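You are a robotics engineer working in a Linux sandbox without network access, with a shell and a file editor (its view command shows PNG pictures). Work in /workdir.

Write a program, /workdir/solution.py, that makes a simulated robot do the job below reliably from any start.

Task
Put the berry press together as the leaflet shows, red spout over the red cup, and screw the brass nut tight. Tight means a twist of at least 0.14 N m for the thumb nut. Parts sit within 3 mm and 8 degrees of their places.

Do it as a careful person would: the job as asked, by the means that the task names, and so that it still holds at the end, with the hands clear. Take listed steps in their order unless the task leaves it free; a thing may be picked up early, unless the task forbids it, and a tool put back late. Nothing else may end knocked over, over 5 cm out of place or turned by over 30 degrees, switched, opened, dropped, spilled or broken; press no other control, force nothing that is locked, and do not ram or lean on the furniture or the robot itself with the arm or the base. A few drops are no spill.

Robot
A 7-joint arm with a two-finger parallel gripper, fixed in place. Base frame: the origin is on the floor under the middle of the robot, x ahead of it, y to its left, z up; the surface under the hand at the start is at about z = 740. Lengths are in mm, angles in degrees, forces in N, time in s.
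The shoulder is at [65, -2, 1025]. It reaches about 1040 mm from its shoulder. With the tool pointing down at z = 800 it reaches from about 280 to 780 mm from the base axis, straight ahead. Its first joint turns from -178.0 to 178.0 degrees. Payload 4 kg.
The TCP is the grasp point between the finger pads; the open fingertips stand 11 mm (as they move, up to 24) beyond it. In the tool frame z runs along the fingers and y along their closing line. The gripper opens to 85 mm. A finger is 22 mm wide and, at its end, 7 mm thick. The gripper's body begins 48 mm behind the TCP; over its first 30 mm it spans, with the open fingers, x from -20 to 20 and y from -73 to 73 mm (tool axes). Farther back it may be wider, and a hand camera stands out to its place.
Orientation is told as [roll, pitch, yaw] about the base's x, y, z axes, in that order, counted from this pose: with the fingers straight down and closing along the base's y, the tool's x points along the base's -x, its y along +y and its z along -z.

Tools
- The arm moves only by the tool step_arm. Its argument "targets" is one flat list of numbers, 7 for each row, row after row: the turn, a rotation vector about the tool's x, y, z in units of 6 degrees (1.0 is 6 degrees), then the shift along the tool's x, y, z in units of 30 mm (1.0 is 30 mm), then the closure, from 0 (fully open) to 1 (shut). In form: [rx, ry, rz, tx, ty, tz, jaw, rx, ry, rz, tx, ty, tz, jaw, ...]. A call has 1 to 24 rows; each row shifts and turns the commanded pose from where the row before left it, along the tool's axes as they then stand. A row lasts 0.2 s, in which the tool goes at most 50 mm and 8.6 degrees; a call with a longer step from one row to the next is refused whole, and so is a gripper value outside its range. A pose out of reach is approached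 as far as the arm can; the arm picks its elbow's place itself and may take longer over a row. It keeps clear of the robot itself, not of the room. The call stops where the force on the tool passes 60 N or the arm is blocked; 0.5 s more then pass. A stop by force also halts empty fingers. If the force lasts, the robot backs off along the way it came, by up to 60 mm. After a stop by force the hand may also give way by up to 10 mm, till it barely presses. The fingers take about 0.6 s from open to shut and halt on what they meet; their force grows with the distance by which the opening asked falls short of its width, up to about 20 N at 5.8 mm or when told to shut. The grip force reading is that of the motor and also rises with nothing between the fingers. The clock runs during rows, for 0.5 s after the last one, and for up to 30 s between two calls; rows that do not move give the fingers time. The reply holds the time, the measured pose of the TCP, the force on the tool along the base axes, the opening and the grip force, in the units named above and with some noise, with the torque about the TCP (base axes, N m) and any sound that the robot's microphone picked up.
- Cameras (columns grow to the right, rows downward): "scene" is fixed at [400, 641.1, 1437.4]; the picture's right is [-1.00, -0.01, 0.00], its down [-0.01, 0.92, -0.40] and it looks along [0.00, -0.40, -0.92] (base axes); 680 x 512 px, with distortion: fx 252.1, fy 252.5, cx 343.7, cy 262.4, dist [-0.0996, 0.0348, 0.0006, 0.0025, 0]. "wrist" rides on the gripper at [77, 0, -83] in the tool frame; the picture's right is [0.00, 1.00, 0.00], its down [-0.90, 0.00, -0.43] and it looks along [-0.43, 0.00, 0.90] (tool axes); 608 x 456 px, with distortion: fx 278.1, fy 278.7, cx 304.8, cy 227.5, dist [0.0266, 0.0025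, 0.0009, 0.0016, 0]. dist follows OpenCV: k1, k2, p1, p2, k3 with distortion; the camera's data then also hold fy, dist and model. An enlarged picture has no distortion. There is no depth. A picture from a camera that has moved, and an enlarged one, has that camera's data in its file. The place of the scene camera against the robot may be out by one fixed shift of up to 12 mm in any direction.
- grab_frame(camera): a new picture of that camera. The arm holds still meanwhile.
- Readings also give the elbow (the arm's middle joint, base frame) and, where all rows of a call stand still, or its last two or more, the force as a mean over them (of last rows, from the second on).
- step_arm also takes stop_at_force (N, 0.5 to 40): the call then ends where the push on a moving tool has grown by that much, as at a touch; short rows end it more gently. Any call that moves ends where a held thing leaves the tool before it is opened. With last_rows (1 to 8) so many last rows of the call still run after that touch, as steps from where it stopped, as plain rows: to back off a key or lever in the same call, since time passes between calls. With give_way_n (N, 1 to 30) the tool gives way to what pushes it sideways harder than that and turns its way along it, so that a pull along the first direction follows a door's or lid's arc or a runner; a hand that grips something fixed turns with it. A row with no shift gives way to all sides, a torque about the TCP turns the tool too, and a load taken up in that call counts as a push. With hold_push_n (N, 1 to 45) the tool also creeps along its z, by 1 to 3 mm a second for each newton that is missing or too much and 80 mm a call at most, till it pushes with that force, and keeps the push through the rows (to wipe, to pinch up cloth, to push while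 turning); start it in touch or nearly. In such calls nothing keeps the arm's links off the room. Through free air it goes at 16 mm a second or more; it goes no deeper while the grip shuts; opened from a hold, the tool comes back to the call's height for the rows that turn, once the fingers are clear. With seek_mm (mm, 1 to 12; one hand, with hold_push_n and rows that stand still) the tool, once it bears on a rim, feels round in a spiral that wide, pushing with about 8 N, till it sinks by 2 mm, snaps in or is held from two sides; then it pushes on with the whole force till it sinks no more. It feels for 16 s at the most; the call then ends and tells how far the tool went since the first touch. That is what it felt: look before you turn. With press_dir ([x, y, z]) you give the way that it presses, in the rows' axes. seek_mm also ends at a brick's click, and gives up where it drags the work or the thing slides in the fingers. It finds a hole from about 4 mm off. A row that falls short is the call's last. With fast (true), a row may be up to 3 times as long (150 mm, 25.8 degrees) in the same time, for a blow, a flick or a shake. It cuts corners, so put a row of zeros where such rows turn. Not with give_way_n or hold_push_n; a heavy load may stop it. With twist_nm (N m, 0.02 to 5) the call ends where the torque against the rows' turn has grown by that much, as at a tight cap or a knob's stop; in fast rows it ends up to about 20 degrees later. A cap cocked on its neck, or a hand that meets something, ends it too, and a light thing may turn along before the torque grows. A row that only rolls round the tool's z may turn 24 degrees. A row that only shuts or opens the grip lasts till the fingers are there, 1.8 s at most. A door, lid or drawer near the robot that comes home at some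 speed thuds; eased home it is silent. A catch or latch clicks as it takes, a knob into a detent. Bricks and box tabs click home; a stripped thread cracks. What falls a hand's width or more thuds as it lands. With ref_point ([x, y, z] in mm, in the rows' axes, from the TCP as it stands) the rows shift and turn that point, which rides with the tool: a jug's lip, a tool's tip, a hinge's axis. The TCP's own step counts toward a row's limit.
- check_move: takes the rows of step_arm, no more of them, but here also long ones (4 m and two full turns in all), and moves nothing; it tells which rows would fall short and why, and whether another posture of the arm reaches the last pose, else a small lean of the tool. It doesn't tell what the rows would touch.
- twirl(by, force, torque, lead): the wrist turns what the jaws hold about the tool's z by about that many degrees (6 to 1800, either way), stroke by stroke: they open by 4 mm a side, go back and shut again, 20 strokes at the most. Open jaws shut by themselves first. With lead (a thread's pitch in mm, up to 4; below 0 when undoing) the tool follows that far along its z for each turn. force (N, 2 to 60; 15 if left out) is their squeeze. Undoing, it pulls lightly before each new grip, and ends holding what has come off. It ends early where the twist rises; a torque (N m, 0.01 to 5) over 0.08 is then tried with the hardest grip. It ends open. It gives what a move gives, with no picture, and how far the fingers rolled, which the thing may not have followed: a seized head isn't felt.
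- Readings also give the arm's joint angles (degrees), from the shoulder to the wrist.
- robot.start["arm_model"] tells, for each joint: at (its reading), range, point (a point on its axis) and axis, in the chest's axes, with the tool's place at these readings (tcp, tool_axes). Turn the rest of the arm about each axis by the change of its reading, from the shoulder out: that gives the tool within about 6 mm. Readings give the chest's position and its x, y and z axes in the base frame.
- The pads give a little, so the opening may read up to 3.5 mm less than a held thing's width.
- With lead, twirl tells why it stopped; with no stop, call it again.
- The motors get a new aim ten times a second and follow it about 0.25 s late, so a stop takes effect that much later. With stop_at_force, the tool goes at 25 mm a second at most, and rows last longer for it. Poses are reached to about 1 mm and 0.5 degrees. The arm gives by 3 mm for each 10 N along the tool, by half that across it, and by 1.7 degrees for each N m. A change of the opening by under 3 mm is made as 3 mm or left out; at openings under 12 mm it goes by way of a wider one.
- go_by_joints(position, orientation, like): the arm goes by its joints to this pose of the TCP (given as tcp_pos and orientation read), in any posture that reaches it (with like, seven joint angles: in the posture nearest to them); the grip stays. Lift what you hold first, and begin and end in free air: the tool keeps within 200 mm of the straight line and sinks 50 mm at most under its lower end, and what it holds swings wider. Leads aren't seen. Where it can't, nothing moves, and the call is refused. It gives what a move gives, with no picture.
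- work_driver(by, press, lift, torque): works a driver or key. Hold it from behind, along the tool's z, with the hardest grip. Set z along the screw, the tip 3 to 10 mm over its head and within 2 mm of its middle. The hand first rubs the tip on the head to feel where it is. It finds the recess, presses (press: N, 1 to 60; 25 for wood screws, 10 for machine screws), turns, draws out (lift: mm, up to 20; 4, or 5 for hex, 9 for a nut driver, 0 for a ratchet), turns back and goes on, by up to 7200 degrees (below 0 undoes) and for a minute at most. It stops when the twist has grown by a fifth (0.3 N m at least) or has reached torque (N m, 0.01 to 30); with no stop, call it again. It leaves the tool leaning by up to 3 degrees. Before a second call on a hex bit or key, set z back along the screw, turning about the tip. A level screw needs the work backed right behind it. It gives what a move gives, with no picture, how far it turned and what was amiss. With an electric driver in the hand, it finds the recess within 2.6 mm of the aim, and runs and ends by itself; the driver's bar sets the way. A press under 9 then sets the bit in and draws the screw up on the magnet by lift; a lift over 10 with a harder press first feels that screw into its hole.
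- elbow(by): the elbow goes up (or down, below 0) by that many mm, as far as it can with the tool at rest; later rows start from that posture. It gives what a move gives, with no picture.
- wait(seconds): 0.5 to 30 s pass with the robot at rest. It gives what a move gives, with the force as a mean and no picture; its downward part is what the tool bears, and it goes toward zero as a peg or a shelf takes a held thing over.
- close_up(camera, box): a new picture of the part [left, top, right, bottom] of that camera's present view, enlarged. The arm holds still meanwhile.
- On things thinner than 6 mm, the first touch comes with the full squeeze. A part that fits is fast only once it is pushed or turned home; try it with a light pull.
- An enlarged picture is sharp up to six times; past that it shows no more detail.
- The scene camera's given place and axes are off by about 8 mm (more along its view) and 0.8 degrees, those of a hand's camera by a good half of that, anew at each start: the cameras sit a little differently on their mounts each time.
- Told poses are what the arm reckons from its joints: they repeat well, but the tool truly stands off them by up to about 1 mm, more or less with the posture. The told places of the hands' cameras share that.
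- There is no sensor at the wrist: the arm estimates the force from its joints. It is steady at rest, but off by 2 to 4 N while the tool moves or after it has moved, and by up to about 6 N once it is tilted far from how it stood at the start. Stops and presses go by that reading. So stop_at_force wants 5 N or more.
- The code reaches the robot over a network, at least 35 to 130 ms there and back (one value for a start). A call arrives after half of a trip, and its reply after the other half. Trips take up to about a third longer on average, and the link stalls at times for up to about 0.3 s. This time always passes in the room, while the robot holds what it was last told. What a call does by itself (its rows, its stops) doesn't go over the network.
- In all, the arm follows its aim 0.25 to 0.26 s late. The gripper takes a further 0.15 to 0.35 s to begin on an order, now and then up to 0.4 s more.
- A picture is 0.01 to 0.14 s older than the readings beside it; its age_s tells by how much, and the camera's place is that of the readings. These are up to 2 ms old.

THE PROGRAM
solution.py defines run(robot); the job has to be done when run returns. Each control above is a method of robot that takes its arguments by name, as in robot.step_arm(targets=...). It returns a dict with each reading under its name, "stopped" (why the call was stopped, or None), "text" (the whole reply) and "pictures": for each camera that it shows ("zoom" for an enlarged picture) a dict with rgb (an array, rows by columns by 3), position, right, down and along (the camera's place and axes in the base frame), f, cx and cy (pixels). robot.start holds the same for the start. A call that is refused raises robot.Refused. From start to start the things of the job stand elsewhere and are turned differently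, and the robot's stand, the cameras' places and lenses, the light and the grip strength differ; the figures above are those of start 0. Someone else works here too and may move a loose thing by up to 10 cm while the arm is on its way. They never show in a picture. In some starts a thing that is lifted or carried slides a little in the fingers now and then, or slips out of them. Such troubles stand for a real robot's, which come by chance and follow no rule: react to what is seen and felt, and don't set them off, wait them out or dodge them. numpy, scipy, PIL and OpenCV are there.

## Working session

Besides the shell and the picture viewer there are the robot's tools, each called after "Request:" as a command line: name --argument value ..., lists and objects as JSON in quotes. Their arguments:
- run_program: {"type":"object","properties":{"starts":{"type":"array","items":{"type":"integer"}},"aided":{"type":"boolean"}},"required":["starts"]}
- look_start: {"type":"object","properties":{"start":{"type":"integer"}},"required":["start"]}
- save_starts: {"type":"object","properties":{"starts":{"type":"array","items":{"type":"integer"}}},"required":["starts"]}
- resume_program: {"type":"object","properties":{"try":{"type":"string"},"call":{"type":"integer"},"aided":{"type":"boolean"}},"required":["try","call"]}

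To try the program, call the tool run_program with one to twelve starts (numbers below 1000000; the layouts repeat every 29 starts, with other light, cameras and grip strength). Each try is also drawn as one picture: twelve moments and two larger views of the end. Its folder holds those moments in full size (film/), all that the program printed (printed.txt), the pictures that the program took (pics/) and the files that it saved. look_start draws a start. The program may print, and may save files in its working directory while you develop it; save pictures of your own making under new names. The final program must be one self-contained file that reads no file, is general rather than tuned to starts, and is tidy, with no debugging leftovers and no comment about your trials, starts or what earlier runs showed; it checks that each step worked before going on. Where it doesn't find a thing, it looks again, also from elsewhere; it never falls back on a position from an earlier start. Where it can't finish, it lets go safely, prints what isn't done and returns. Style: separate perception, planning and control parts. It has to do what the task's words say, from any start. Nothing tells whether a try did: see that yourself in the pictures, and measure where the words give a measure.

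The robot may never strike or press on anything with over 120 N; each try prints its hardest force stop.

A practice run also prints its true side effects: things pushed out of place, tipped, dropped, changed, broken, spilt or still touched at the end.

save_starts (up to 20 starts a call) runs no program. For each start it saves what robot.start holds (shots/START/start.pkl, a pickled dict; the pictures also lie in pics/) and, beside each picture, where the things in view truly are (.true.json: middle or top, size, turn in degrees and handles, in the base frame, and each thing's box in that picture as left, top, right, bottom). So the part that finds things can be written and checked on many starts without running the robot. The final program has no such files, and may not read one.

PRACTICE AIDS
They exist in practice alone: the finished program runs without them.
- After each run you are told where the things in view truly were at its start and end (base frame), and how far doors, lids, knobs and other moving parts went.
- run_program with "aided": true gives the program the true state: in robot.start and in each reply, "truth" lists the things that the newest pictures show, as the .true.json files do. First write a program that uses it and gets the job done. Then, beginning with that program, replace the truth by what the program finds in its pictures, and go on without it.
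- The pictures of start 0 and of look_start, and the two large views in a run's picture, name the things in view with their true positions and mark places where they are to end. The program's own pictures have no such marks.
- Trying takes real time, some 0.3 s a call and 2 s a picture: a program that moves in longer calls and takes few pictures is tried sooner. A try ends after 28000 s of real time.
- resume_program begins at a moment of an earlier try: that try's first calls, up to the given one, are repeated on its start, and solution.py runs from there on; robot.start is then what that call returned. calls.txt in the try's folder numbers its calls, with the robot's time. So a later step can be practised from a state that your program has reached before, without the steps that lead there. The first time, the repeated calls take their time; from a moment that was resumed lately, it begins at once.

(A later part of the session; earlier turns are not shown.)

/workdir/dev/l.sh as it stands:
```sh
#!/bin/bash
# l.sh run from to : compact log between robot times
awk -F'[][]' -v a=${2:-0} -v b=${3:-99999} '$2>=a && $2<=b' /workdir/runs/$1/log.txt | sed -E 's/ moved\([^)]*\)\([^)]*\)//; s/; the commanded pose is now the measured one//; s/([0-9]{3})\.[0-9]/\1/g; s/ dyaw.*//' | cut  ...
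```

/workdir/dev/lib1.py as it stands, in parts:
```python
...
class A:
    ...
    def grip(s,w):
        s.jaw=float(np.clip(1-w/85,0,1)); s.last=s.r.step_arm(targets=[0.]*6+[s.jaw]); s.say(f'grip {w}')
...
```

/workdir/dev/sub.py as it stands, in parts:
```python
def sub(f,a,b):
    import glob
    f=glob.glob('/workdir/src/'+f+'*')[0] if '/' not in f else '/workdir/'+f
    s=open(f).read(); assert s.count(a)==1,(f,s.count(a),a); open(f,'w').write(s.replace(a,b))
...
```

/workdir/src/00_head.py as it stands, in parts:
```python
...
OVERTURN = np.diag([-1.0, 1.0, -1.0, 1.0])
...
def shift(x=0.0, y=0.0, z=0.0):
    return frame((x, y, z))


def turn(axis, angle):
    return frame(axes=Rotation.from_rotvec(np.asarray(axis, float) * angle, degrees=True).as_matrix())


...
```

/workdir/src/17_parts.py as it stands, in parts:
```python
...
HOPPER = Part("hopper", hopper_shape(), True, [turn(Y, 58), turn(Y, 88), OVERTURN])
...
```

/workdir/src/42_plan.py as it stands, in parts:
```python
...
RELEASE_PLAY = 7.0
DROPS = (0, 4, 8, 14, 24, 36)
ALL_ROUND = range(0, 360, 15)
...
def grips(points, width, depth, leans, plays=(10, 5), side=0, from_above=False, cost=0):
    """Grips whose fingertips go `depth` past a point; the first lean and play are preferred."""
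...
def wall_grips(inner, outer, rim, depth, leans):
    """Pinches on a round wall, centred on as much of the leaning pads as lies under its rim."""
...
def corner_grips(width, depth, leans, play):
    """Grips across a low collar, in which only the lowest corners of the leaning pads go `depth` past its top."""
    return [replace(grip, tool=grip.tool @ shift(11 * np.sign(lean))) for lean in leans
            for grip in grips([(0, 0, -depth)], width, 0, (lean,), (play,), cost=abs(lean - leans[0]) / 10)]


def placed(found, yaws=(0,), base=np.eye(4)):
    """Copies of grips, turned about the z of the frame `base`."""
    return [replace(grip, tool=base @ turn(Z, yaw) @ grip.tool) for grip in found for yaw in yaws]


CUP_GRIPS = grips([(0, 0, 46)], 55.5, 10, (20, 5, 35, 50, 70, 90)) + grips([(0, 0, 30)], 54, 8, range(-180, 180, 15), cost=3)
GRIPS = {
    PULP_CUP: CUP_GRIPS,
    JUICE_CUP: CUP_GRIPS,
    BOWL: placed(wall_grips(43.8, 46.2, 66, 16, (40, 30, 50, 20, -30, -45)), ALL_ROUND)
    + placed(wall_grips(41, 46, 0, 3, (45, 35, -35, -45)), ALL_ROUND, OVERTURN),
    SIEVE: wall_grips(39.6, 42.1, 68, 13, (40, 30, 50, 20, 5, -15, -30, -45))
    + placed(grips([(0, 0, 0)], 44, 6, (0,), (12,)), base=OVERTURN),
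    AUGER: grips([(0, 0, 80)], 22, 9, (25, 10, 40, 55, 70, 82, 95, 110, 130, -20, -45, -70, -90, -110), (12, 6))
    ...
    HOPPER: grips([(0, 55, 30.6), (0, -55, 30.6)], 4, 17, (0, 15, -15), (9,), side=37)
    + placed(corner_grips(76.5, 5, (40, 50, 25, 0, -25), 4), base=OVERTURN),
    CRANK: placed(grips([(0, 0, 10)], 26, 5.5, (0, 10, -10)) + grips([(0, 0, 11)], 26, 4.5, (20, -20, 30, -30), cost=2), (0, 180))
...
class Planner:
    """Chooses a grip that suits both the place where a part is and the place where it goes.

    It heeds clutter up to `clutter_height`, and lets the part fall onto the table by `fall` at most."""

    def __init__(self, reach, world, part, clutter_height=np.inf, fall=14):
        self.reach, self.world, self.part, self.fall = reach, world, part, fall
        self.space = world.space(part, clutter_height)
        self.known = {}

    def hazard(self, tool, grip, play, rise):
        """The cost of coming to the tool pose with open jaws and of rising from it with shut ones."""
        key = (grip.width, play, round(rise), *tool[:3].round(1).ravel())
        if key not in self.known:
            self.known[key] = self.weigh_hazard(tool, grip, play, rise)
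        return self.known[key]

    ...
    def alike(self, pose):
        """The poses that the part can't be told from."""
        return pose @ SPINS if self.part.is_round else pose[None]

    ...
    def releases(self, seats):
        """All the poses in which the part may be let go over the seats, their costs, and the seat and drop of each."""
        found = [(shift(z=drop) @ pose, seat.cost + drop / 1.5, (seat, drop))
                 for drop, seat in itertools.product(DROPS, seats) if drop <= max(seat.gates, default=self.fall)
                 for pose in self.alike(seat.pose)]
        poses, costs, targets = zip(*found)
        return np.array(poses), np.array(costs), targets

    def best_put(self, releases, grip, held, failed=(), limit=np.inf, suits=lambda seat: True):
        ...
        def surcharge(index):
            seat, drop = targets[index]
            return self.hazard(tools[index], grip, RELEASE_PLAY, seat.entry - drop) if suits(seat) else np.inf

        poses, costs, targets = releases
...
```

```bash
cd /workdir; cp -r src /tmp/src_028; cat dev/sub.py; cat > /tmp/e.py <<'E'
exec(open('/workdir/dev/sub.py').read())
sub('42','''def placed(found, yaws=(0,), base=np.eye(4)):
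    """Copies of grips, turned about the z of the frame `base`."""
    return [replace(grip, tool=base @ turn(Z, yaw) @ grip.tool) for grip in found for yaw in yaws]
''','''def placed(found, yaws=(0,), base=np.eye(4)):
    """Copies of grips, turned about the z of the frame `base`."""
    return [replace(grip, tool=base @ turn(Z, yaw) @ grip.tool) for grip in found for yaw in yaws]


def end_grips(length, radius):
    """Grips from end to end, down to `radius`, with which a part that lies on its side can be turned round."""
    return placed(grips([(0, 0, radius)], length, 0, (0,), (7,), cost=12), (0, 180), shift(z=length / 2) @ turn(X, -90))
''')
sub('42','''    + placed(wall_grips(41, 46, 0, 3, (45, 35, -35, -45)), ALL_ROUND, OVERTURN),''','''    + placed(wall_grips(41, 46, 0, 3, (45, 35, -35, -45)), ALL_ROUND, OVERTURN)
    + placed(end_grips(66.4, 30), (0, 25, -25, 180, 205, 155)),''')
sub('42','''    + placed(grips([(0, 0, 0)], 44, 6, (0,), (12,)), base=OVERTURN),''','''    + placed(corner_grips(45, 6, (0, 25, 40, -25), 10), base=OVERTURN) + end_grips(68, 9),''')
sub('42','''(40, 50, 25, 0, -25), 4)''','''(40, 50, 25, 0, -25, 65), 4)''')
sub('42','''        found = [(shift(z=drop) @ pose, seat.cost + drop / 1.5, (seat, drop))
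                 for drop, seat in itertools.product(DROPS, seats) if drop <= max(seat.gates, default=self.fall)
                 for pose in self.alike(seat.pose)]''','''        found = [(shift(z=drop) @ pose, seat.cost + drop / 1.5, (seat, drop)) for drop, seat in itertools.product(DROPS, seats)
                 if drop <= (min(max(seat.gates), self.fall + 10) if seat.gates else self.fall)
                 for pose in self.alike(seat.pose)]''')
sub('42','''            return self.hazard(tools[index], grip, RELEASE_PLAY, seat.entry - drop) if suits(seat) else np.inf
''','''            lies_on_finger = abs(tools[index][2, 1]) > 0.8
            if lies_on_finger or not suits(seat):
                return np.inf
            return self.hazard(tools[index], grip, RELEASE_PLAY, seat.entry - drop)
''')
sub('42','''and lets the part fall onto the table by `fall` at most."""''','''and lets the part fall by `fall` at most, a little more along the rod."""''')
E
python /tmp/e.py; export OMP_NUM_THREADS=1; (timeout 500 python dev/p6.py 1 6 sieve:90 sieve:61 > /tmp/a.txt 2>&1 &  timeout 500 python dev/p6.py 2 6 sieve:180 hopper:58 bowl:90 > /tmp/b.txt 2>&1; wait); cat /tmp/a.txt /tmp/b.txt
```

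```text
def sub(f,a,b):
    import glob
    f=glob.glob('/workdir/src/'+f+'*')[0] if '/' not in f else '/workdir/'+f
    s=open(f).read(); assert s.count(a)==1,(f,s.count(a),a); open(f,'w').write(s.replace(a,b))
def cut(f,a,b,new):
    """replace from a up to (not including) b"""
    import glob
    f=glob.glob('/workdir/src/'+f+'*')[0]; s=open(f).read(); i=s.index(a); j=s.index(b,i) if b else len(s); open(f,'w').write(s[:i]+new+s[j:])
sieve:90 5 r509 b83 ax-111 gap14: P8 3s
sieve:90 3 r606 b62 ax57 gap13: 61>P8 3s
sieve:90 9 r693 b91 ax159 gap14: P8 3s
sieve:90 11 r546 b79 ax84 gap14: 61>P8 4s
sieve:90 12 r594 b88 ax-25 gap14: 61>P8 3s
sieve:90 6 r618 b71 ax153 gap14: P8 2s
sieve:61 2 r588 b82 ax168 gap14: P8 5s
sieve:61 11 r570 b66 ax172 gap6: P8 3s
sieve:61 3 r534 b91 ax-79 gap14: P8 2s
sieve:61 5 r542 b78 ax-76 gap14: P8 1s
sieve:61 1 r678 b66 ax-170 gap4: P8 6s
sieve:61 5 r607 b93 ax-113 gap14: P8 2s
sieve:180 11 r577 b76 ax-76 gap14: 90>61>P8 10s
sieve:180 3 r626 b69 ax-69 gap14: 90>61>P8 6s
sieve:180 2 r432 b84 ax-84 gap14: 90>61>P8 9s
sieve:180 5 r558 b80 ax-80 gap14: 90>61>P8 9s
sieve:180 0 r645 b71 ax-71 gap14: 90>61>P8 5s
sieve:180 9 r690 b91 ax-91 gap14: 90>61>P8 28s
hopper:58 9 r446 b40 ax48 gap14: P0 1s
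hopper:58 6 r635 b24 ax-6 gap14: NONE takes 0 [] rests 125 puts set() 0s
hopper:58 12 r569 b45 ax-137 gap14: P0 0s
hopper:58 6 r614 b25 ax36 gap14: P0 0s
hopper:58 3 r618 b29 ax124 gap14: P0 0s
hopper:58 7 r615 b30 ax79 gap14: P0 0s
bowl:90 7 r685 b69 ax16 gap14: 90>P0 19s
bowl:90 4 r824 b38 ax156 gap14: NONE takes 0 [] rests 201 puts set() 4s
bowl:90 5 r773 b86 ax169 gap14: P0 1s
bowl:90 8 r685 b70 ax66 gap14: 90>0>P0 7s
bowl:90 3 r639 b68 ax139 gap14: 0>P0 5s
bowl:90 12 r803 b77 ax137 gap7: 0>P0 5s
```

```bash
cd /workdir; cat dev/flip.py dev/flipbuild.sh dev/sab.py dev/sabuild.sh
```

```text
# ---- development harness: lays parts in odd poses on purpose, then fits them ----
def _flip(scout,part,target):
    world=scout.world; f=Fitter(scout,part)
    for step in range(4):
        scout.locate(part); pose=world.poses[part]
        if abs(tilt(pose)-target)<32: _log('FLIPPED',part.name,round(tilt(pose))); return
        pl=Planner(scout.reach,world,part); plan=None
        for t in ([180,150,135,120,90] if target>150 else [target]):
            if t<tilt(pose)+20: continue
            seats=[]
            for yaw in range(0,360,30):
              for lie in ([turn(Y,t)] if part.is_round or part is CRANK and t>140 else [turn(X,t),turn(X,-t)]):
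                r=turn(Z,yaw)@lie@frame(-part.middle); r=frame((*apply(pose,part.middle)[:2],world.table-apply(r,part.points)[:,2].min()))@r
                if pl.space.distance(apply(r,part.points))>8: seats.append(Seat(r,40))
            plans=list(pl.transfers(pose,seats))
            if plans: plan=plans[-1]; break
        if plan is None: _log('NOFLIP',part.name); return
        _log('FLIP',part.name,t,plan.drop); f.plan=plan
        try: f.pick_up(); f.put_down(f.carry(plan.seat),plan.drop)
        except Mishap: f.recover()
def _run(robot):
    arm,world=Arm(robot),World(740.0); scout=Scout(arm,world)
    scout.survey(scout.find_foot()); scout.locate_foot(); out=[]
    for part in PLACES:
        t=TODO.get(part.name.split()[0])
        if t is None: continue
        try:
            if t: _flip(scout,part,t)
            Fitter(scout,part).fit(); _log('FITTED',part.name); out.append(part.name[:5]+' ok')
        except Impasse as e:
            _log('GAVE UP',e); out.append(str(e))
    print(out)
#!/bin/bash
# flipbuild.sh "dict(bowl=0,hopper=180)"
cd /workdir; (cat src/*.py dev/trace.py; echo "TODO=$1"; cat dev/flip.py) > solution.py; python -c "exec(open('solution.py').read())"; rm -f log.txt

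# ---- development harness: drops each part once on purpose to exercise the recovery ----
_rng=np.random.default_rng(SEED)
_dropped=set(); _carry=Fitter.carry
def _sab_carry(self,seat):
    arm=self.arm
    if self.part in _dropped or self.part.name.split()[0] not in SAB: return _carry(self,seat)
    if 'seeded' not in _S:
        global _rng; _rng=np.random.default_rng(SEED+int(abs(arm.robot.start['tcp_pos'][0])*10)); _S['seeded']=1
    _dropped.add(self.part); mode=_rng.choice(MODES)
    if mode=='tilt':
        for k in range(30):
            want=_rng.uniform(60,150); centre=frame(apply(arm.aim@self.held,self.part.middle))
            goal=shift(z=45)@centre@turn(heading(_rng.uniform(0,360)),want*(1-k/60))@inverse(centre)@arm.aim
            sp=self.world.space(self.part); pts=np.vstack([hand_points(85),apply(self.held,self.part.points)])
            if self.reach.strain(goal)<6 and self.reach.track([between(shift(z=45)@arm.aim,goal,j/8) for j in range(9)],arm.joints) is not None and all(sp.clearance(apply(between(shift(z=45)@arm.aim,goal,j/8),pts))>8 for j in range(9)):
                arm.go([shift(z=45)@arm.aim,goal]); break
    else:
        goal=shift(z=seat.entry+10)@self.hold_at(seat.pose)
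        if mode=='mid':
            goal=between(arm.aim,goal,_rng.uniform(.4,.9)); goal=at_height(goal,max(goal[2,3],(shift(z=seat.entry+10)@self.hold_at(seat.pose))[2,3]))
        else: goal=frame(_rng.normal(size=3)*(6,6,0)+(0,0,15))@goal
        self.bring(goal)
    _log('SABOTAGE',self.part.name,mode,f'tilt {tilt(arm.aim@self.held):.0f}',_f((arm.aim@self.held)[:3,3],0))
    arm.jaws(min(self.plan.grip.width+24,85)); arm.robot.wait(seconds=1.0)
    raise Mishap('sabotage')
Fitter.carry=_sab_carry
tighten=lambda scout:None
_fit=Fitter.fit
def _sab_fit(self):
    if self.part in _S.setdefault('gave up',set()): return
    try: _fit(self); _log('FITTED',self.part.name)
    except Impasse as e:
        _log('GAVE UP',e); print('gave up',e); _S['gave up'].add(self.part)
        if self.part not in CUPS and self.part is not HOPPER: raise
Fitter.fit=_sab_fit
#!/bin/bash
# sabuild.sh seed "modes" "parts"
cd /workdir; (cat src/*.py dev/trace.py; echo "SEED=$1; MODES='$2'.split(); SAB='$3'.split()"; cat dev/sab.py) > solution.py; python -c "exec(open('solution.py').read())"; rm -f log.txt
```

```bash
cd /workdir; cat src/25_fit.py src/32_detect.py
```

```text
@dataclass
class Fit:
    pose: np.ndarray
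    score: float
    colour: float = 1.0
    doubt: float = 0.0

    @property
    def quality(self):
        return self.score * self.colour ** 0.25 - self.doubt


def edge_merits(mesh, pose, views, anchor):
    """A function that rates steps (shifts and turns in the frame `anchor`) by the edges they land on."""
    tracks = []
    for view in views:
        points, ways = visible_edges(mesh, pose, view, 260)
        if len(points):
            normals = edge_normals(view, pose, points, ways)[1]
            double = np.c_[normals[:, 0] ** 2 - normals[:, 1] ** 2, 2 * normals[:, 0] * normals[:, 1]]
            tracks.append((view, apply(inverse(anchor) @ pose, points), double))

    def merits(steps, blur):
        spins = Rotation.from_rotvec(steps[:, 3:], degrees=True).as_matrix()
        merit = np.zeros(len(steps))
        for view, points, double in tracks:
            pixels = view.project(apply(anchor, points @ spins.transpose(0, 2, 1) + steps[:, None, :3]))
            response = view.sample(view.edge_field(blur * view.scale(anchor[:3, 3])), pixels)
            merit += np.sum(response * double, axis=(1, 2)) / max(len(points), 100)
        return merit
    return merits


def glance(mesh, pose, views):
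    """A quick rating of a pose that may be a few mm out."""
    steps = np.random.default_rng(1).normal(size=(400, 6)) * (2.5, 2.5, 2.5, 0, 0, 0)
    return edge_merits(mesh, pose, views, frame(apply(pose, mesh.faces).mean(axis=(0, 1))))(steps, 1.0).max()


def search_poses(mesh, pose, views, anchor, spread):
    """A few distinct poses that lay the mesh's edges on the pictures' edges.

    The pose is varied in the frame `anchor`, by about `spread` (three shifts, three turns)."""
    rng, merits = np.random.default_rng(1), edge_merits(mesh, pose, views, anchor)
    leaders, width = np.zeros((1, 6)), spread
    for blur in max(spread[:3].max(), 1.5) * np.array([0.45, 0.3, 0.18, 0.1]):
        steps = np.vstack([leaders, leaders[rng.integers(len(leaders), size=800)] + rng.normal(size=(800, 6)) * width])
        leaders, width = steps[np.argsort(-merits(steps, blur))[:25]], width * 0.45
    distinct = []
    for step in leaders:
        if len(distinct) < 2 and all(np.max(np.abs(step - other) / (spread + 1e-6)) > 0.3 for other in distinct):
            distinct.append(step)
    return [anchor @ twist(step) @ inverse(anchor) @ pose for step in distinct]


class Track:
    """The edges of a mesh that one view shows. As the arm tells its pose only to about a mm, the view
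    may see all of them `aside` by a few pixels."""

    def __init__(self, mesh, view):
        self.mesh, self.view, self.aside = mesh, view, np.zeros(2)
        self.points = self.ways = None

    def renew(self, pose):
        """Picks the edge points for this pose; tells whether there are enough."""
        self.points, self.ways = visible_edges(self.mesh, pose, self.view)
        return len(self.points) > 20

    def settle_aside(self, pose):
        """Tries all small shifts for the one that lays most edge points on picture edges."""
        pixels, normals = edge_normals(self.view, pose, self.points, self.ways)
        scale, line = self.view.scale(pose[:3, 3]), np.linspace(-1.8, 1.8, 13)
        shifts, reach = np.array(list(itertools.product(line, line))), int(2.6 * scale) + 1
        strength = edge_profile(self.view, pixels, normals, reach)
        met = np.take_along_axis(strength, np.round(normals @ shifts.T * scale).astype(int) + reach, axis=1)
        self.aside = scale * shifts[np.argmax(np.mean(met / (met + 6), axis=0) * (1 - np.sum(shifts ** 2, axis=1) / 25))]

    def match(self, pose, tolerance):
        """For each edge point: pixel, normal, offset in pixels to the likeliest picture edge, and weight."""
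        pixels, normals = edge_normals(self.view, pose, self.points, self.ways)
        sigma = max(tolerance * self.view.scale(pose[:3, 3]), 0.9)
        offsets, weights = edge_candidates(self.view, pixels + self.aside, normals, 2.5 * sigma)
        weights = weights * np.exp(-0.5 * (offsets / sigma) ** 2)
        return pixels, normals, offsets[np.arange(len(offsets)), weights.argmax(axis=1)], weights.max(axis=1)

    def found(self, pose):
        """How well the picture shows each edge point, and its worth: the outline counts most, as glare can hide the rest."""
        pixels, normals, _, weights = self.match(pose, 0.45)
        body = self.view.silhouette([self.mesh.at(pose)], 0)
        inner = self.view.sample(body, pixels + 3 * normals) * self.view.sample(body, pixels - 3 * normals)
        trust = 1 - min(np.sum((self.aside / self.view.scale(pose[:3, 3])) ** 2) / 25, 1)
        return trust * np.minimum(weights / 0.45, 1), 1 - 0.65 * inner


def refine_pose(mesh, pose, views, anchor, spread):
    """Least-squares fit of the mesh's edges to those of the pictures."""
    nudges = [anchor @ twist(0.01 * row) @ inverse(anchor) for row in np.eye(6)]
    tracks = [Track(mesh, view) for view in views]
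    for count, tolerance in enumerate((1.2, 0.9, 0.7, 0.5, 0.4, 0.3, 0.3)):
        tracks = [track for track in tracks if count % 3 or track.renew(pose)]
        if not tracks:
            return Fit(pose, 0.0)
        matrix = np.diag(np.r_[0.3 / np.maximum(spread, 1e-4) ** 2, np.ones(2 * len(tracks))])
        vector = np.zeros(len(matrix))
        for track, own in zip(tracks, np.arange(6, len(matrix)).reshape(-1, 2)):
            if count == 1 and len(tracks) > 1:
                track.settle_aside(pose)
            pixels, normals, offsets, weights = track.match(pose, tolerance)
            slopes = np.zeros((len(matrix), len(pixels)))
            slopes[:6] = [np.sum((track.view.project(apply(nudge @ pose, track.points)) - pixels) * normals, axis=1) / 0.01
                          for nudge in nudges]
            slopes[own] = normals.T
            matrix += (slopes * weights) @ slopes.T
            vector += (slopes * weights) @ offsets
            matrix[own, own] += 0.1 * weights.sum()
            vector[own] -= 0.1 * weights.sum() * track.aside
        step = np.linalg.solve(matrix, vector)
        pose = anchor @ twist(np.clip(step[:6], -spread, spread)) @ inverse(anchor) @ pose
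        for track, aside in zip(tracks, step[6:].reshape(-1, 2)):
            track.aside += aside
    found, worth = np.hstack([track.found(pose) for track in tracks])
    return Fit(pose, float(np.average(found, weights=worth)))


def fit_pose(mesh, pose, views, anchor, spread):
    starts = [pose] + search_poses(mesh, pose, views, anchor, spread)
    return max((refine_pose(mesh, start, views, anchor, spread) for start in starts), key=lambda fit: fit.score)



SURE, FAIR, LIKELY, DOUBTFUL = 0.8, 0.67, 0.55, 0.4


class Volume:
    """The colours that the views see through each cell of the space over the table."""

    CELL, LAYER = 4.0, 10.0

    def __init__(self, views, centre, half_width, layers=13):
        line = np.arange(-half_width, half_width, self.CELL)
        x, y = np.meshgrid(centre[0] + line, centre[1] + line)
        self.ground = np.dstack([x, y, np.full_like(x, centre[2])])
        self.tints = np.zeros((layers, *x.shape, BIRCH + 1), np.float32)
        self.seen = np.zeros((layers, *x.shape, 1), np.float32)
        for view in views:
            image = np.dstack([view.tints[..., :BIRCH + 1], np.ones_like(view.unscreened)]) * view.unscreened[..., None]
            for layer in range(layers):
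                values = view.sample(image, view.project(self.ground + (layer + 0.5) * self.LAYER * Z), cv2.BORDER_CONSTANT)
                self.tints[layer] += values[..., :-1]
                self.seen[layer] += values[..., -1:]
        self.tints /= np.maximum(self.seen, min(len(views), 2))

    def response(self, points, tint):
        """The mean of a colour at the points, for each place on the table that they might be moved to."""
        cells = np.round(points[:, :2] / self.CELL).astype(int)
        layers = np.clip(points[:, 2] // self.LAYER, 0, len(self.tints) - 1).astype(int)
        reach, total = np.abs(cells).max(), 0
        for layer in np.unique(layers):
            kernel = np.zeros((2 * reach + 1,) * 2, np.float32)
            np.add.at(kernel, tuple((cells[layers == layer, ::-1] + reach).T), 1 / len(points))
            total += cv2.filter2D(self.tints[layer, ..., tint], -1, kernel, borderType=cv2.BORDER_CONSTANT)
        return total

    def candidates(self, part, rests, count):
        """The likeliest poses of a part in one of the rests: its colours must fill its shape and end at its outline."""
        best, choice = np.full(self.ground.shape[:2], -1.0), np.zeros(self.ground.shape[:2], int)
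        tints = TINT_OF[part.mesh.colours[part.point_faces]]
        weights = {tint: np.sqrt(np.sum(tints == tint)) for tint in set(tints) - {-1}}
        main = max(weights, key=weights.get)
        for index, rest in enumerate(rests):
            points = apply(rest, part.points)
            shown = part.mesh.normals[part.point_faces] @ rest[2, :3] > -0.3
            merit = sum(weight * self.response(points[shown & (tints == tint)], tint) for tint, weight in weights.items())
            merit = merit / sum(weights.values()) - 1.3 * self.response(surroundings(points), main)
            choice[merit > best] = index
            best = np.maximum(best, merit)
        peaks = np.argwhere((best == cv2.dilate(best, np.ones((9, 9), np.uint8))) & (best > 0.05))
        peaks = sorted(map(tuple, peaks), key=lambda cell: -best[cell])[:count]
        return [frame(self.ground[cell]) @ rests[choice[cell]] for cell in peaks]


def surroundings(points):
    """Points on a belt round a shape, a little clear of it as seen from above."""
    belt = (points[:, None] + 10 * circle(1, 0, 8)).reshape(-1, 3)
    return belt[cKDTree(points[:, :2]).query(belt[:, :2])[0] > 7]


def colour_match(part, pose, views):
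    """How well the colours of the part's visible surface agree with the pictures, from 0 to 1."""
    every = max(len(part.points) // 500, 1)
    own, faces = part.points[::every], part.point_faces[::every]
    points, tints, found = apply(pose, own), TINT_OF[part.mesh.colours[faces]], {}
    for view in views:
        eye, pixels = view.pose[:3, 3], view.project(points)
        own_eye = apply(inverse(pose), eye)
        shown = (np.sum(unit(own_eye - own) * part.mesh.normals[faces], axis=1) > 0.2) & view.contains(pixels) & (tints >= 0)
        shown[shown] = ~hidden(own[shown], own_eye, [part.mesh]) & ~hidden(points[shown], eye, view.screens)
        for tint in set(tints[shown]):
            found.setdefault(tint, []).extend(view.sample(view.tints[..., tint], pixels[shown & (tints == tint)]))
    weights = [np.sqrt(len(values)) for values in found.values()]
    return float(np.average([np.mean(values) for values in found.values()], weights=weights)) if found else 0.0


def best_views(views, point, count):
    """The views that show a point largest, well inside the picture and clear of the hand."""
    def worth(view):
        pixel = view.project(point[None])
        return view.scale(point) * view.contains(pixel, 25)[0] * view.sample(view.unscreened, pixel).item() \
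            * (unit(point - view.pose[:3, 3]) @ view.pose[:3, 2]) ** 2
    return sorted((view for view in views if worth(view) > 0), key=worth, reverse=True)[:count]


def measure(part, pose, views, slack, lean=0.0, spin=0.0, pivot=None, facing=0.0):
    """Fits a part whose pose may be out by `slack` mm, `lean` degrees of tilt and `spin` of yaw.

    A threefold `slack` runs along the bearing `facing`, across it and upward."""
    slack, lean = np.broadcast_to(slack, 3), 0 if part is FOOT else lean
    axes = pose if part.is_round and lean else turn(Z, facing)
    anchor = frame(apply(pose, part.middle) if pivot is None else pivot, axes[:3, :3])
    spread = np.r_[slack, lean, lean, 0 if part.is_round and (lean or abs(pose[2, 2]) > 0.99) else spin]
    fit = fit_pose(part.mesh, pose, views, anchor, spread)
    if part is BOWL and spin > 2:
        turned = [refine_pose(part.mesh, fit.pose @ turn(Z, yaw), views, anchor, spread) for yaw in (-27, -19, -12, -7, -3, 3, 7, 12, 19, 27)]
        fit = best_of([fit] + turned)
    return Fit(fit.pose, fit.score / part.clarity, colour_match(part, fit.pose, views))


def remeasure(part, pose, view, slack):
    """Corrects a pose by what one view can tell; a flat view tells nothing of the distance."""
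    sight = unit(apply(pose, part.middle) - view.pose[:3, 3])
    slack = (slack, slack, 0) if sight[2] < -0.65 else (0, slack, slack)
    return measure(part, pose, [view], slack, spin=1.5, facing=bearing(sight))


def detect(part, volume, views, count):
    """Fits at the places where the part may stand or lie, the best first."""
    fits = []
    for slope, rests in itertools.groupby(part.rests, key=lambda rest: round(tilt(rest))):
        for pose in volume.candidates(part, list(rests), 2 if slope else count):
            near = best_views(views, apply(pose, part.middle), 4)
            if near:
                fit = measure(part, pose, near, (3, 3, 6), spin=6)
                fit.score *= 1 - 0.08 * (min(len(views), 4) - len(near)) - slope / 1800
                fits.append(fit)
    return sorted(fits, key=lambda fit: -fit.quality)


def carve(views, known, centre, half_width):
    """Points on whatever else stands on the table: where hardly any view sees the top or a known mesh."""
    line, heights = np.arange(-half_width, half_width, 6.0), np.arange(6, 290, 8.0)
    cells = np.stack(np.meshgrid(heights, line, line, indexing="ij")[::-1], axis=-1) + centre
    votes = 0
    for view in views:
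        bare = np.maximum(view.tints[..., WOOD], view.silhouette(known, 3))
        image = np.dstack([1 - bare, np.ones_like(bare)]) * view.unscreened[..., None]
        votes += view.sample(image, view.project(cells), cv2.BORDER_CONSTANT)
    possible = votes[..., 0] >= 0.75 * votes[..., 1]
    solid = ndimage.binary_opening(possible & (votes[..., 1] > 1.5), np.ones((2, 2, 2)))
    solid = ndimage.binary_propagation(solid & (heights < 25)[:, None, None], mask=solid)
    solid = ndimage.binary_propagation(solid, np.ones((3, 1, 1)), mask=possible)
    return cells[solid & ~ndimage.binary_erosion(solid)]


def orientations(part, pose):
    """Poses about the same middle for all the ways in which the part might lie or lean."""
    spins = part.rests if not part.is_round else [np.eye(4), turn(Y, 180)] + [
        turn(Z, yaw) @ turn(Y, slope) for slope in (25, 45, 67, 90, 112) for yaw in range(0, 360, 30)]
    return [frame(apply(pose, part.middle), spin[:3, :3]) @ frame(-part.middle) for spin in spins]


def best_of(fits):
    return max(fits, key=lambda fit: fit.quality)


def checked_for_hub(fit, views):
    """The nut's faces differ only by the hub, brass on brass; so it is overturned if that fits nearly as well."""
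    overturned = measure(NUT, fit.pose @ shift(z=24) @ OVERTURN, views, 1.5, lean=3)
    return overturned if overturned.quality > fit.quality - 0.055 else fit


def identify(part, pose, views, gap):
    """Fits a part that is near `pose` but may be turned in any way; the worse the fits, the more ways are tried.

    `gap` tells how far points are from anything that could bear them: a part neither floats nor readily overturns."""
    def borne(guess, slack, lean, spin):
        fit = measure(part, guess, views, slack, lean, spin)
        return replace(fit, doubt=max(gap(apply(fit.pose, part.points)) - 4, 0) / 30)

    def belief(fit):
        return fit.quality - tilt(fit.pose) / 3600

    expected = other = borne(pose, 4, 4, 5)
    if belief(expected) < SURE:
        guesses = sorted(orientations(part, pose), key=lambda guess: -glance(part.mesh, guess, views))
        fits = [borne(guess, 3, 8, 8) for guess in guesses[:5]]
        if max(map(belief, [expected, *fits])) < FAIR:
            fits += [borne(guess, 3, 8, 8) for guess in guesses[5:]]
        other = max(fits, key=belief)
        other = max(other, borne(other.pose, 1.5, 3, 3), key=belief)
    fit = other if belief(other) > belief(expected) + 0.04 else expected
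    return checked_for_hub(fit, views) if part is NUT and tilt(fit.pose) < 50 else fit


def follow_in_hand(part, pose, view, tool):
    """Fits a part that may have slid in the jaws or swung about their closing line."""
    pinch = tool[:3, 3]
    fit = measure(part, pose, [view], 1.5, lean=3, spin=3, pivot=pinch)
    if fit.quality < SURE:
        fit = best_of([fit, measure(part, pose, [view], 5, lean=10, spin=8, pivot=pinch)])
    if fit.quality < FAIR:
        swung = [tool @ turn(Y, angle) @ inverse(tool) @ pose for angle in (-45, -30, -15, 15, 30, 45)]
        other = best_of(measure(part, guess, [view], 5, lean=6, spin=6, pivot=pinch) for guess in swung)
        fit = other if other.quality > fit.quality + 0.08 else fit
    return fit
```

```bash
cd /workdir; python - <<'E'
s=open('dev/flip.py').read()
s=s.replace("pl=Planner(scout.reach,world,part); plan=None","pl=Planner(scout.reach,world,part,fall=24); plan=None")
s=s.replace("[180,150,135,120,90] if target>150","([180,165,150,88] if part is HOPPER else [180,150,135,120,90]) if target>150")
open('dev/flip.py','w').write(s)
s=open('src/42_plan.py').read()
E
sed -i 's/lies_on_finger = abs(tools\[index\]\[2, 1\]) > 0.8/lies_on_finger = abs(tools[index][2, 1]) > 0.8/' src/42_plan.py; dev/flipbuild.sh "dict(bowl=0,sieve=180,auger=0,hopper=180,crank=90)"
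```

```text
(no output)
```

Request:
run_program --starts '[1,7,11,15]' --aided true

```text
start 1: the program ran to its end; ended at 1673 s after 604 calls; force stops 0; side effects: bp hopper on the floor; picture: runs/029_start1/film.png
truly, at the start (base frame, mm): berry press foot middle [477.0, 535.0, 854.0], turned -44.0 degrees; pulp cup middle [232.0, 539.0, 769.0], turned -141.0 degrees; juice cup middle [380.0, 417.0, 769.0], turned 91.0 degrees; press bowl middle [278.0, 785.0, 773.0], turned 53.0 degrees; cone sieve middle [167.0, 621.0, 774.0], turned 80.0 degrees; auger middle [480.0, 163.0, 794.0], turned 48.0 degrees; hopper middle [655.0, 371.0, 755.0], turned -143.0 degrees; berry press crank middle [313.0, 484.0, 762.0], turned 61.0 degrees; thumb nut middle [584.0, 300.0, 749.0], turned 130.0 degrees; drying board middle [520.0, 220.0, 763.0], turned -19.0 degrees
truly, at the end (base frame, mm): berry press foot middle [477.0, 535.0, 854.0], turned -44.0 degrees; pulp cup middle [232.0, 539.0, 769.0], turned -141.0 degrees; juice cup middle [380.0, 417.0, 769.0], turned 91.0 degrees; press bowl middle [477.0, 537.0, 857.0], turned -44.0 degrees; cone sieve middle [478.0, 536.0, 874.0], turned -21.0 degrees; auger middle [477.0, 535.0, 898.0], turned 16.0 degrees; berry press crank middle [435.0, 524.0, 957.0], turned -164.0 degrees; thumb nut middle [584.0, 300.0, 749.0], turned 130.0 degrees; drying board middle [520.0, 220.0, 763.0], turned -19.0 degrees; leaflet middle [623.0, 685.0, 873.0], turned -48.0 degrees
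truly, parts that move: egg box lid turns from 0 (shut) to 150 (open) degrees: -0 at the start, -0 to -0 on the way, -0 at the end
['bowl ok', 'sieve ok', 'auger ok', 'the hopper is nowhere to be seen', 'crank ok']
['the arm stopped short: stopped in row 5:', 'the arm stopped short: out of reach', "the jaws didn't close on it as planned", "the jaws didn't close on it as planned", "the jaws didn't close on it as planned", 'it is no longer where it was'] 490

start 7: the program ran to its end; ended at 1614 s after 691 calls; force stops 0; side effects: none; picture: runs/029_start7/film.png
truly, at the start (base frame, mm): berry press foot middle [435.0, 513.0, 854.0], turned -45.0 degrees; pulp cup middle [163.0, 643.0, 769.0], turned -15.0 degrees; juice cup middle [359.0, 376.0, 769.0], turned 134.0 degrees; press bowl middle [260.0, 745.0, 773.0], turned 154.0 degrees; cone sieve middle [111.0, 503.0, 774.0], turned 102.0 degrees; auger middle [450.0, 168.0, 794.0], turned 146.0 degrees; hopper middle [586.0, 326.0, 755.0], turned -147.0 degrees; berry press crank middle [262.0, 475.0, 762.0], turned 173.0 degrees; thumb nut middle [609.0, 206.0, 749.0], turned -83.0 degrees; drying board middle [499.0, 210.0, 763.0], turned -40.0 degrees
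truly, at the end (base frame, mm): berry press foot middle [435.0, 513.0, 854.0], turned -45.0 degrees; pulp cup middle [163.0, 643.0, 769.0], turned -15.0 degrees; juice cup middle [359.0, 376.0, 769.0], turned 134.0 degrees; press bowl middle [435.0, 514.0, 857.0], turned -45.0 degrees; cone sieve middle [435.0, 512.0, 874.0], turned 167.0 degrees; auger middle [434.0, 513.0, 898.0], turned -108.0 degrees; hopper middle [435.0, 513.0, 916.0], turned -79.0 degrees; berry press crank middle [421.0, 471.0, 957.0], turned -108.0 degrees; thumb nut middle [609.0, 206.0, 749.0], turned -83.0 degrees; leaflet middle [608.0, 618.0, 873.0], turned -46.0 degrees; drying board middle [499.0, 210.0, 763.0], turned -40.0 degrees
truly, parts that move: egg box lid turns from 0 (shut) to 150 (open) degrees: -0 at the start, -0 to -0 on the way, -0 at the end
['bowl ok', 'sieve ok', 'auger ok', 'hoppe ok', 'crank ok']
["the jaws didn't close on it as planned", "the jaws didn't close on it as planned", "the jaws didn't close on it as planned", "the jaws didn't close on it as planned", "it isn't in the jaws as it should be"] 349

start 11: the program ran to its end; ended at 1508 s after 676 calls; force stops 0; side effects: none; picture: runs/029_start11/film.png
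truly, at the start (base frame, mm): berry press foot middle [448.0, 603.0, 854.0], turned -43.0 degrees; pulp cup middle [447.0, 385.0, 769.0], turned -24.0 degrees; juice cup middle [286.0, 402.0, 769.0], turned 145.0 degrees; press bowl middle [222.0, 729.0, 773.0], turned -40.0 degrees; cone sieve middle [217.0, 553.0, 774.0], turned 12.0 degrees; auger middle [474.0, 219.0, 794.0], turned -109.0 degrees; hopper middle [613.0, 393.0, 755.0], turned 150.0 degrees; berry press crank middle [340.0, 482.0, 762.0], turned 111.0 degrees; thumb nut middle [361.0, 315.0, 749.0], turned 22.0 degrees
truly, at the end (base frame, mm): berry press foot middle [448.0, 603.0, 854.0], turned -43.0 degrees; pulp cup middle [447.0, 385.0, 769.0], turned -24.0 degrees; juice cup middle [286.0, 402.0, 769.0], turned 145.0 degrees; press bowl middle [448.0, 604.0, 857.0], turned -43.0 degrees; cone sieve middle [448.0, 604.0, 874.0], turned 3.0 degrees; auger middle [448.0, 604.0, 898.0], turned -121.0 degrees; hopper middle [448.0, 603.0, 916.0], turned -29.0 degrees; berry press crank middle [411.0, 626.0, 957.0], turned 149.0 degrees; thumb nut middle [361.0, 315.0, 749.0], turned 22.0 degrees; leaflet middle [596.0, 732.0, 873.0], turned -45.0 degrees; drying board middle [515.0, 298.0, 763.0], turned -45.0 degrees
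truly, parts that move: egg box lid turns from 0 (shut) to 150 (open) degrees: -0 at the start, -0 to -0 on the way, -0 at the end
['bowl ok', 'sieve ok', 'auger ok', 'hoppe ok', 'crank ok']
['the arm stopped short: out of reach', "the jaws didn't close on it as planned", "the jaws didn't close on it as planned", "the jaws didn't close on it as planned", "the jaws didn't close on it as planned"] 313

start 15: the program ran to its end; ended at 2616 s after 1006 calls; force stops 0; side effects: none; picture: runs/029_start15/film.png
truly, at the start (base frame, mm): berry press foot middle [435.0, 601.0, 854.0], turned -41.0 degrees; pulp cup middle [203.0, 480.0, 769.0], turned -147.0 degrees; juice cup middle [411.0, 448.0, 769.0], turned 140.0 degrees; press bowl middle [205.0, 776.0, 773.0], turned 47.0 degrees; cone sieve middle [117.0, 623.0, 774.0], turned -67.0 degrees; auger middle [472.0, 350.0, 806.0], turned -40.0 degrees; hopper middle [592.0, 431.0, 755.0], turned 147.0 degrees; berry press crank middle [297.0, 481.0, 762.0], turned 140.0 degrees; thumb nut middle [409.0, 298.0, 749.0], turned 71.0 degrees; drying board middle [489.0, 335.0, 763.0], turned -40.0 degrees; egg box lid middle [630.0, 36.0, 814.0], turned to -0.0 degrees (shut 0.0, open 150.0); egg box middle [629.0, 35.0, 773.0], turned 145.0 degrees
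truly, at the end (base frame, mm): berry press foot middle [435.0, 601.0, 854.0], turned -41.0 degrees; pulp cup middle [203.0, 480.0, 769.0], turned -147.0 degrees; juice cup middle [411.0, 448.0, 769.0], turned 140.0 degrees; press bowl middle [434.0, 603.0, 857.0], turned -41.0 degrees; cone sieve middle [94.0, 625.0, 774.0], turned -159.0 degrees; auger middle [435.0, 601.0, 894.0], turned -48.0 degrees; hopper middle [435.0, 601.0, 907.0], turned -84.0 degrees; berry press crank middle [468.0, 630.0, 954.0], turned 41.0 degrees; thumb nut middle [409.0, 298.0, 749.0], turned 71.0 degrees; leaflet middle [583.0, 760.0, 873.0], turned -45.0 degrees
truly, parts that move: egg box lid turns from 0 (shut) to 150 (open) degrees: -0 at the start, -0 to -0 on the way, -0 at the end
['bowl ok', "the sieve could not be fitted: the jaws didn't close on it as planned", 'auger ok', "the hopper could not be fitted: it wouldn't stay in its place", 'crank ok']
['the arm stopped short: out of reach', "the jaws didn't close on it as planned", 'the arm stopped short: out of reach', "the jaws didn't close on it as planned", 'the arm stopped short: out of reach', "the jaws didn't close on it as planned", 'the arm stopped short: out of reach', "the jaws didn't close on it as planned", 'the arm stopped short: out of reach', "the jaws didn't close on it as planned", 'the arm stopped short: out of reach', "the jaws didn't close on it as planned", 'the arm stopped short: out of reach', "the jaws didn't close on it as planned", 'the arm stopped short: out of reach', "the jaws didn't close on it as planned", 'the arm stopped short: out of reach', "the jaws didn't close on it as planned", 'the arm stopped short: out of reach', "the jaws didn't close on it as planned", 'the arm stopped short: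 out of reach', "the jaws didn't close on it as planned", 'the arm stopped short: out of reach', "the jaws didn't close on it as planned", 'the arm stopped short: out of reach', "the jaws didn't close on it as planned"] 776
```

```bash
cd /workdir; W=175 dev/l.sh 029_start1 150 1500 | grep -v "detect\|go_by_joints (\|follow True\|sight\|watch" | head -90
```

```text
[185] o12 inspect bowl s0.98 c0.98 at(478 537 824) tilt 0.6 err(-0.1 0.6 0.4) ttilt 0
[185] FITTED bowl
[194] o13 inspect sieve s0.98 c1.00 at(167 622 740) tilt 0.5 err(0.5 1.3 0.1) ttilt 0
[194] FLIP sieve 90 0
[205] o14 approach sieve s0.95 c1.00 at(167 622 740) tilt 0.5 err(0.6 1.0 0.2) ttilt 0
[207] o15 approach sieve s0.97 c1.00 at(167 622 740) tilt 0.5 err(0.3 1.1 0.2) ttilt 0
[210]   shut 5.9
[215]   follow False  off(-0.4 0.0 0.3) 0.1deg at (204 635 973) F (-3.2 0.3 2.5) w 0.0 (58 36 -7 84 -43 45 85) stopped in row 5: the held thing left the tool ['heard: thud']
[215] MISHAP the arm stopped short: stopped in row 5: the held thing left the tool
[216]   shut 0.0
[229] o17 inspect sieve s0.06 c0.00 at(178 609 740) tilt 14.1 err(-177 -46.2 -0.7) ttilt 180
[257]   REFUSED go_by_joints it found no way there; nothing moved (77 19 -1 79 2 89 6) (82 12 -49 110 59 67 -106)
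[264]   follow False  off(21.1 -4.2 -0.9) 5.3deg at (35 434 1069) F (-1.2 -3.0 1.7) w 84.7 (64 23 -76 108 65 82 -107)  ["out of reach, approached as far as the arm can: row 15
[264] MISHAP the arm stopped short: out of reach
[293] o18 inspect sieve s0.95 c0.80 at(357 665 806) tilt 179 err(-0.3 1.4 -1.6) ttilt 180
[293] FLIPPED sieve 180
[307] o19 inspect sieve s0.95 c0.79 at(357 665 806) tilt 179 err(-0.3 1.5 -1.9) ttilt 180
[307] PLAN sieve c20.3 -36/40>80/63 d0 S18 play10 seat(253 679 782)
[324] o20 approach sieve s1.00 c0.70 at(356 664 808) tilt 179 err(-0.9 0.3 0.2) ttilt 180
[326] o21 approach sieve s1.03 c0.70 at(357 664 808) tilt 179 err(-0.8 0.5 0.2) ttilt 180
[330]   shut 36.6
[333] MISHAP the jaws didn't close on it as planned
[348] o22 inspect sieve s0.95 c0.81 at(357 666 806) tilt 179 err(-0.2 1.3 -1.7) ttilt 180
[348] PLAN sieve c20.3 39/40>80/63 d0 S18 play10 seat(253 679 782)
[357] o23 approach sieve s1.00 c0.76 at(358 665 808) tilt 179 err(0.0 0.3 0.2) ttilt 180
[359] o24 approach sieve s1.02 c0.73 at(358 665 808) tilt 179 err(0.1 0.3 0.2) ttilt 180
[363]   shut 38.5
[367] MISHAP the jaws didn't close on it as planned
[382] o25 inspect sieve s0.95 c0.80 at(357 667 806) tilt 179 err(-0.1 2.7 -1.2) ttilt 180
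[382] PLAN sieve c20.3 -66/40>80/63 d0 S18 play10 seat(253 679 782)
[400] o26 approach sieve s1.01 c0.75 at(357 667 808) tilt 179 err(-0.8 2.1 0.2) ttilt 180
[401] o27 approach sieve s1.02 c0.69 at(357 667 808) tilt 179 err(-0.8 2.1 0.2) ttilt 180
[405]   shut 40.0
[448] o30 inspect sieve s0.63 c0.81 at(331 678 806) tilt 119 err(32.7 1.6 15.8) ttilt 59
[487] o31 inspect sieve s0.65 c0.81 at(331 677 809) tilt 121 err(33.1 0.9 18.0) ttilt 59
[487] PLAN sieve c12.6 27/34>-11/41 d0 S13 play7 seat(315 680 758)
[528] o32 approach sieve s0.63 c0.88 at(331 676 811) tilt 121 err(33.6 0.0 19.7) ttilt 59
[530] o33 approach sieve s0.69 c0.86 at(332 676 811) tilt 121 err(34.4 -0.1 19.7) ttilt 59
[534]   shut 4.8
[538] MISHAP the jaws didn't close on it as planned
[552] o34 inspect sieve s0.21 c0.14 at(335 681 796) tilt 117 err(-58.2 -2.7 6.3) ttilt 0
[615] o35 inspect sieve s0.97 c0.99 at(364 685 740) tilt 0.6 err(-0.0 0.9 0.2) ttilt 0
[615] PLAN sieve c8.7 -66/40>27/40 d8 S0 play9 seat(477 536 840)
[632] o36 approach sieve s0.93 c1.00 at(363 684 740) tilt 0.6 err(-0.6 0.4 0.2) ttilt 0
[634] o37 approach sieve s0.96 c1.00 at(363 685 740) tilt 0.6 err(-0.6 0.7 0.2) ttilt 0
[637]   shut 6.3
[681] o43 inspect sieve s0.90 c0.94 at(478 537 840) tilt 0.7 err(0.4 0.9 0.2) ttilt 0
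[681] FITTED sieve
[700] o44 inspect auger s0.92 c0.63 at(480 163 737) tilt 0.1 err(0.4 0.5 -2.7) ttilt 0
[700] PLAN auger c2.0 54/25>-6/25 d0 S0 play12 seat(477 536 844)
[718] o45 approach auger s0.94 c0.69 at(480 162 740) tilt 0.1 err(0.1 -0.5 0.0) ttilt 0
[720] o46 approach auger s0.98 c0.70 at(480 162 740) tilt 0.1 err(0.2 -0.6 0.0) ttilt 0
[723]   shut 21.5
[762] o52 inspect auger s0.97 c0.57 at(477 535 842) tilt 0.0 err(0.5 0.8 -1.4) ttilt 0
[762] FITTED auger
[776] o53 inspect hopper s0.95 c0.97 at(655 372 739) tilt 0.1 err(0.6 1.4 -0.3) ttilt 0
[776] FLIP hopper 88 0
[789] o54 approach hopper s0.94 c0.95 at(654 372 740) tilt 0.1 err(-0.3 0.9 0.9) ttilt 0
[791] o55 approach hopper s0.92 c0.94 at(654 372 740) tilt 0.1 err(-0.2 1.0 0.6) ttilt 0
[794]   shut 7.0
[834] o58 inspect hopper s0.19 c0.14 at(667 355 786) tilt 73.7 err(-46.4 48.8 36.3) ttilt 0
[897] o59 inspect hopper s0.95 c0.96 at(702 315 739) tilt 0.1 err(0.4 0.6 -0.1) ttilt 0
[897] FLIP hopper 88 0
[909] o60 approach hopper s0.22 c0.37 at(703 316 747) tilt 0.1 err(16.2 -48.8 8.0) ttilt 0
[911] MISHAP it is no longer where it was
[926] o61 inspect hopper s0.35 c0.40 at(703 312 749) tilt 83.5 err(15.8 -36.9 -3.7) ttilt 0
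[983] o62 inspect hopper s0.96 c0.96 at(687 366 739) tilt 0.1 err(0.9 1.0 -0.2) ttilt 0
[983] FLIP hopper 88 0
[995] o63 approach hopper s0.92 c0.94 at(687 366 740) tilt 0.1 err(0.3 0.9 0.4) ttilt 0
[997] o64 approach hopper s0.92 c0.93 at(687 366 740) tilt 0.1 err(0.3 0.9 0.7) ttilt 0
[1000]   shut 6.3
[1022]   sound ['heard: thud']
[1040] o67 inspect hopper s0.06 c0.00 at(702 364 791) tilt 79.5 err(36.5 60.3 779) ttilt 0
[1098] o68 inspect hopper s0.58 c0.57 at(680 527 758) tilt 108 err(14.4 205 738) ttilt 0
[1132] o69 inspect hopper s0.66 c0.48 at(654 511 748) tilt 67.2 err(11.3 208 739) ttilt 0
[1171] o70 inspect hopper s0.61 c0.36 at(864 147 754) tilt 83.3 err(221 -155 741) ttilt 0
[1202] o71 inspect hopper s0.45 c0.40 at(870 139 764) tilt 83.3 err(227 -163 751) ttilt 0
[1320] o72 inspect hopper s0.41 c0.62 at(203 856 779) tilt 89.9 err(-465 547 764) ttilt 0
[1346] o73 inspect hopper s0.53 c0.84 at(199 896 753) tilt 90.1 err(-469 579 738) ttilt 0
[1381] o74 inspect hopper s0.41 c0.73 at(199 897 751) tilt 90.1 err(-469 579 736) ttilt 0
[1422] o75 inspect hopper s0.48 c0.84 at(724 -26.3 787) tilt 106 err(79.3 -327 768) ttilt 0
[1464] o76 inspect hopper s0.31 c0.82 at(717 -21.1 787) tilt 106 err(72.0 -322 768) ttilt 0
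[1464] GAVE UP the hopper is nowhere to be seen
```

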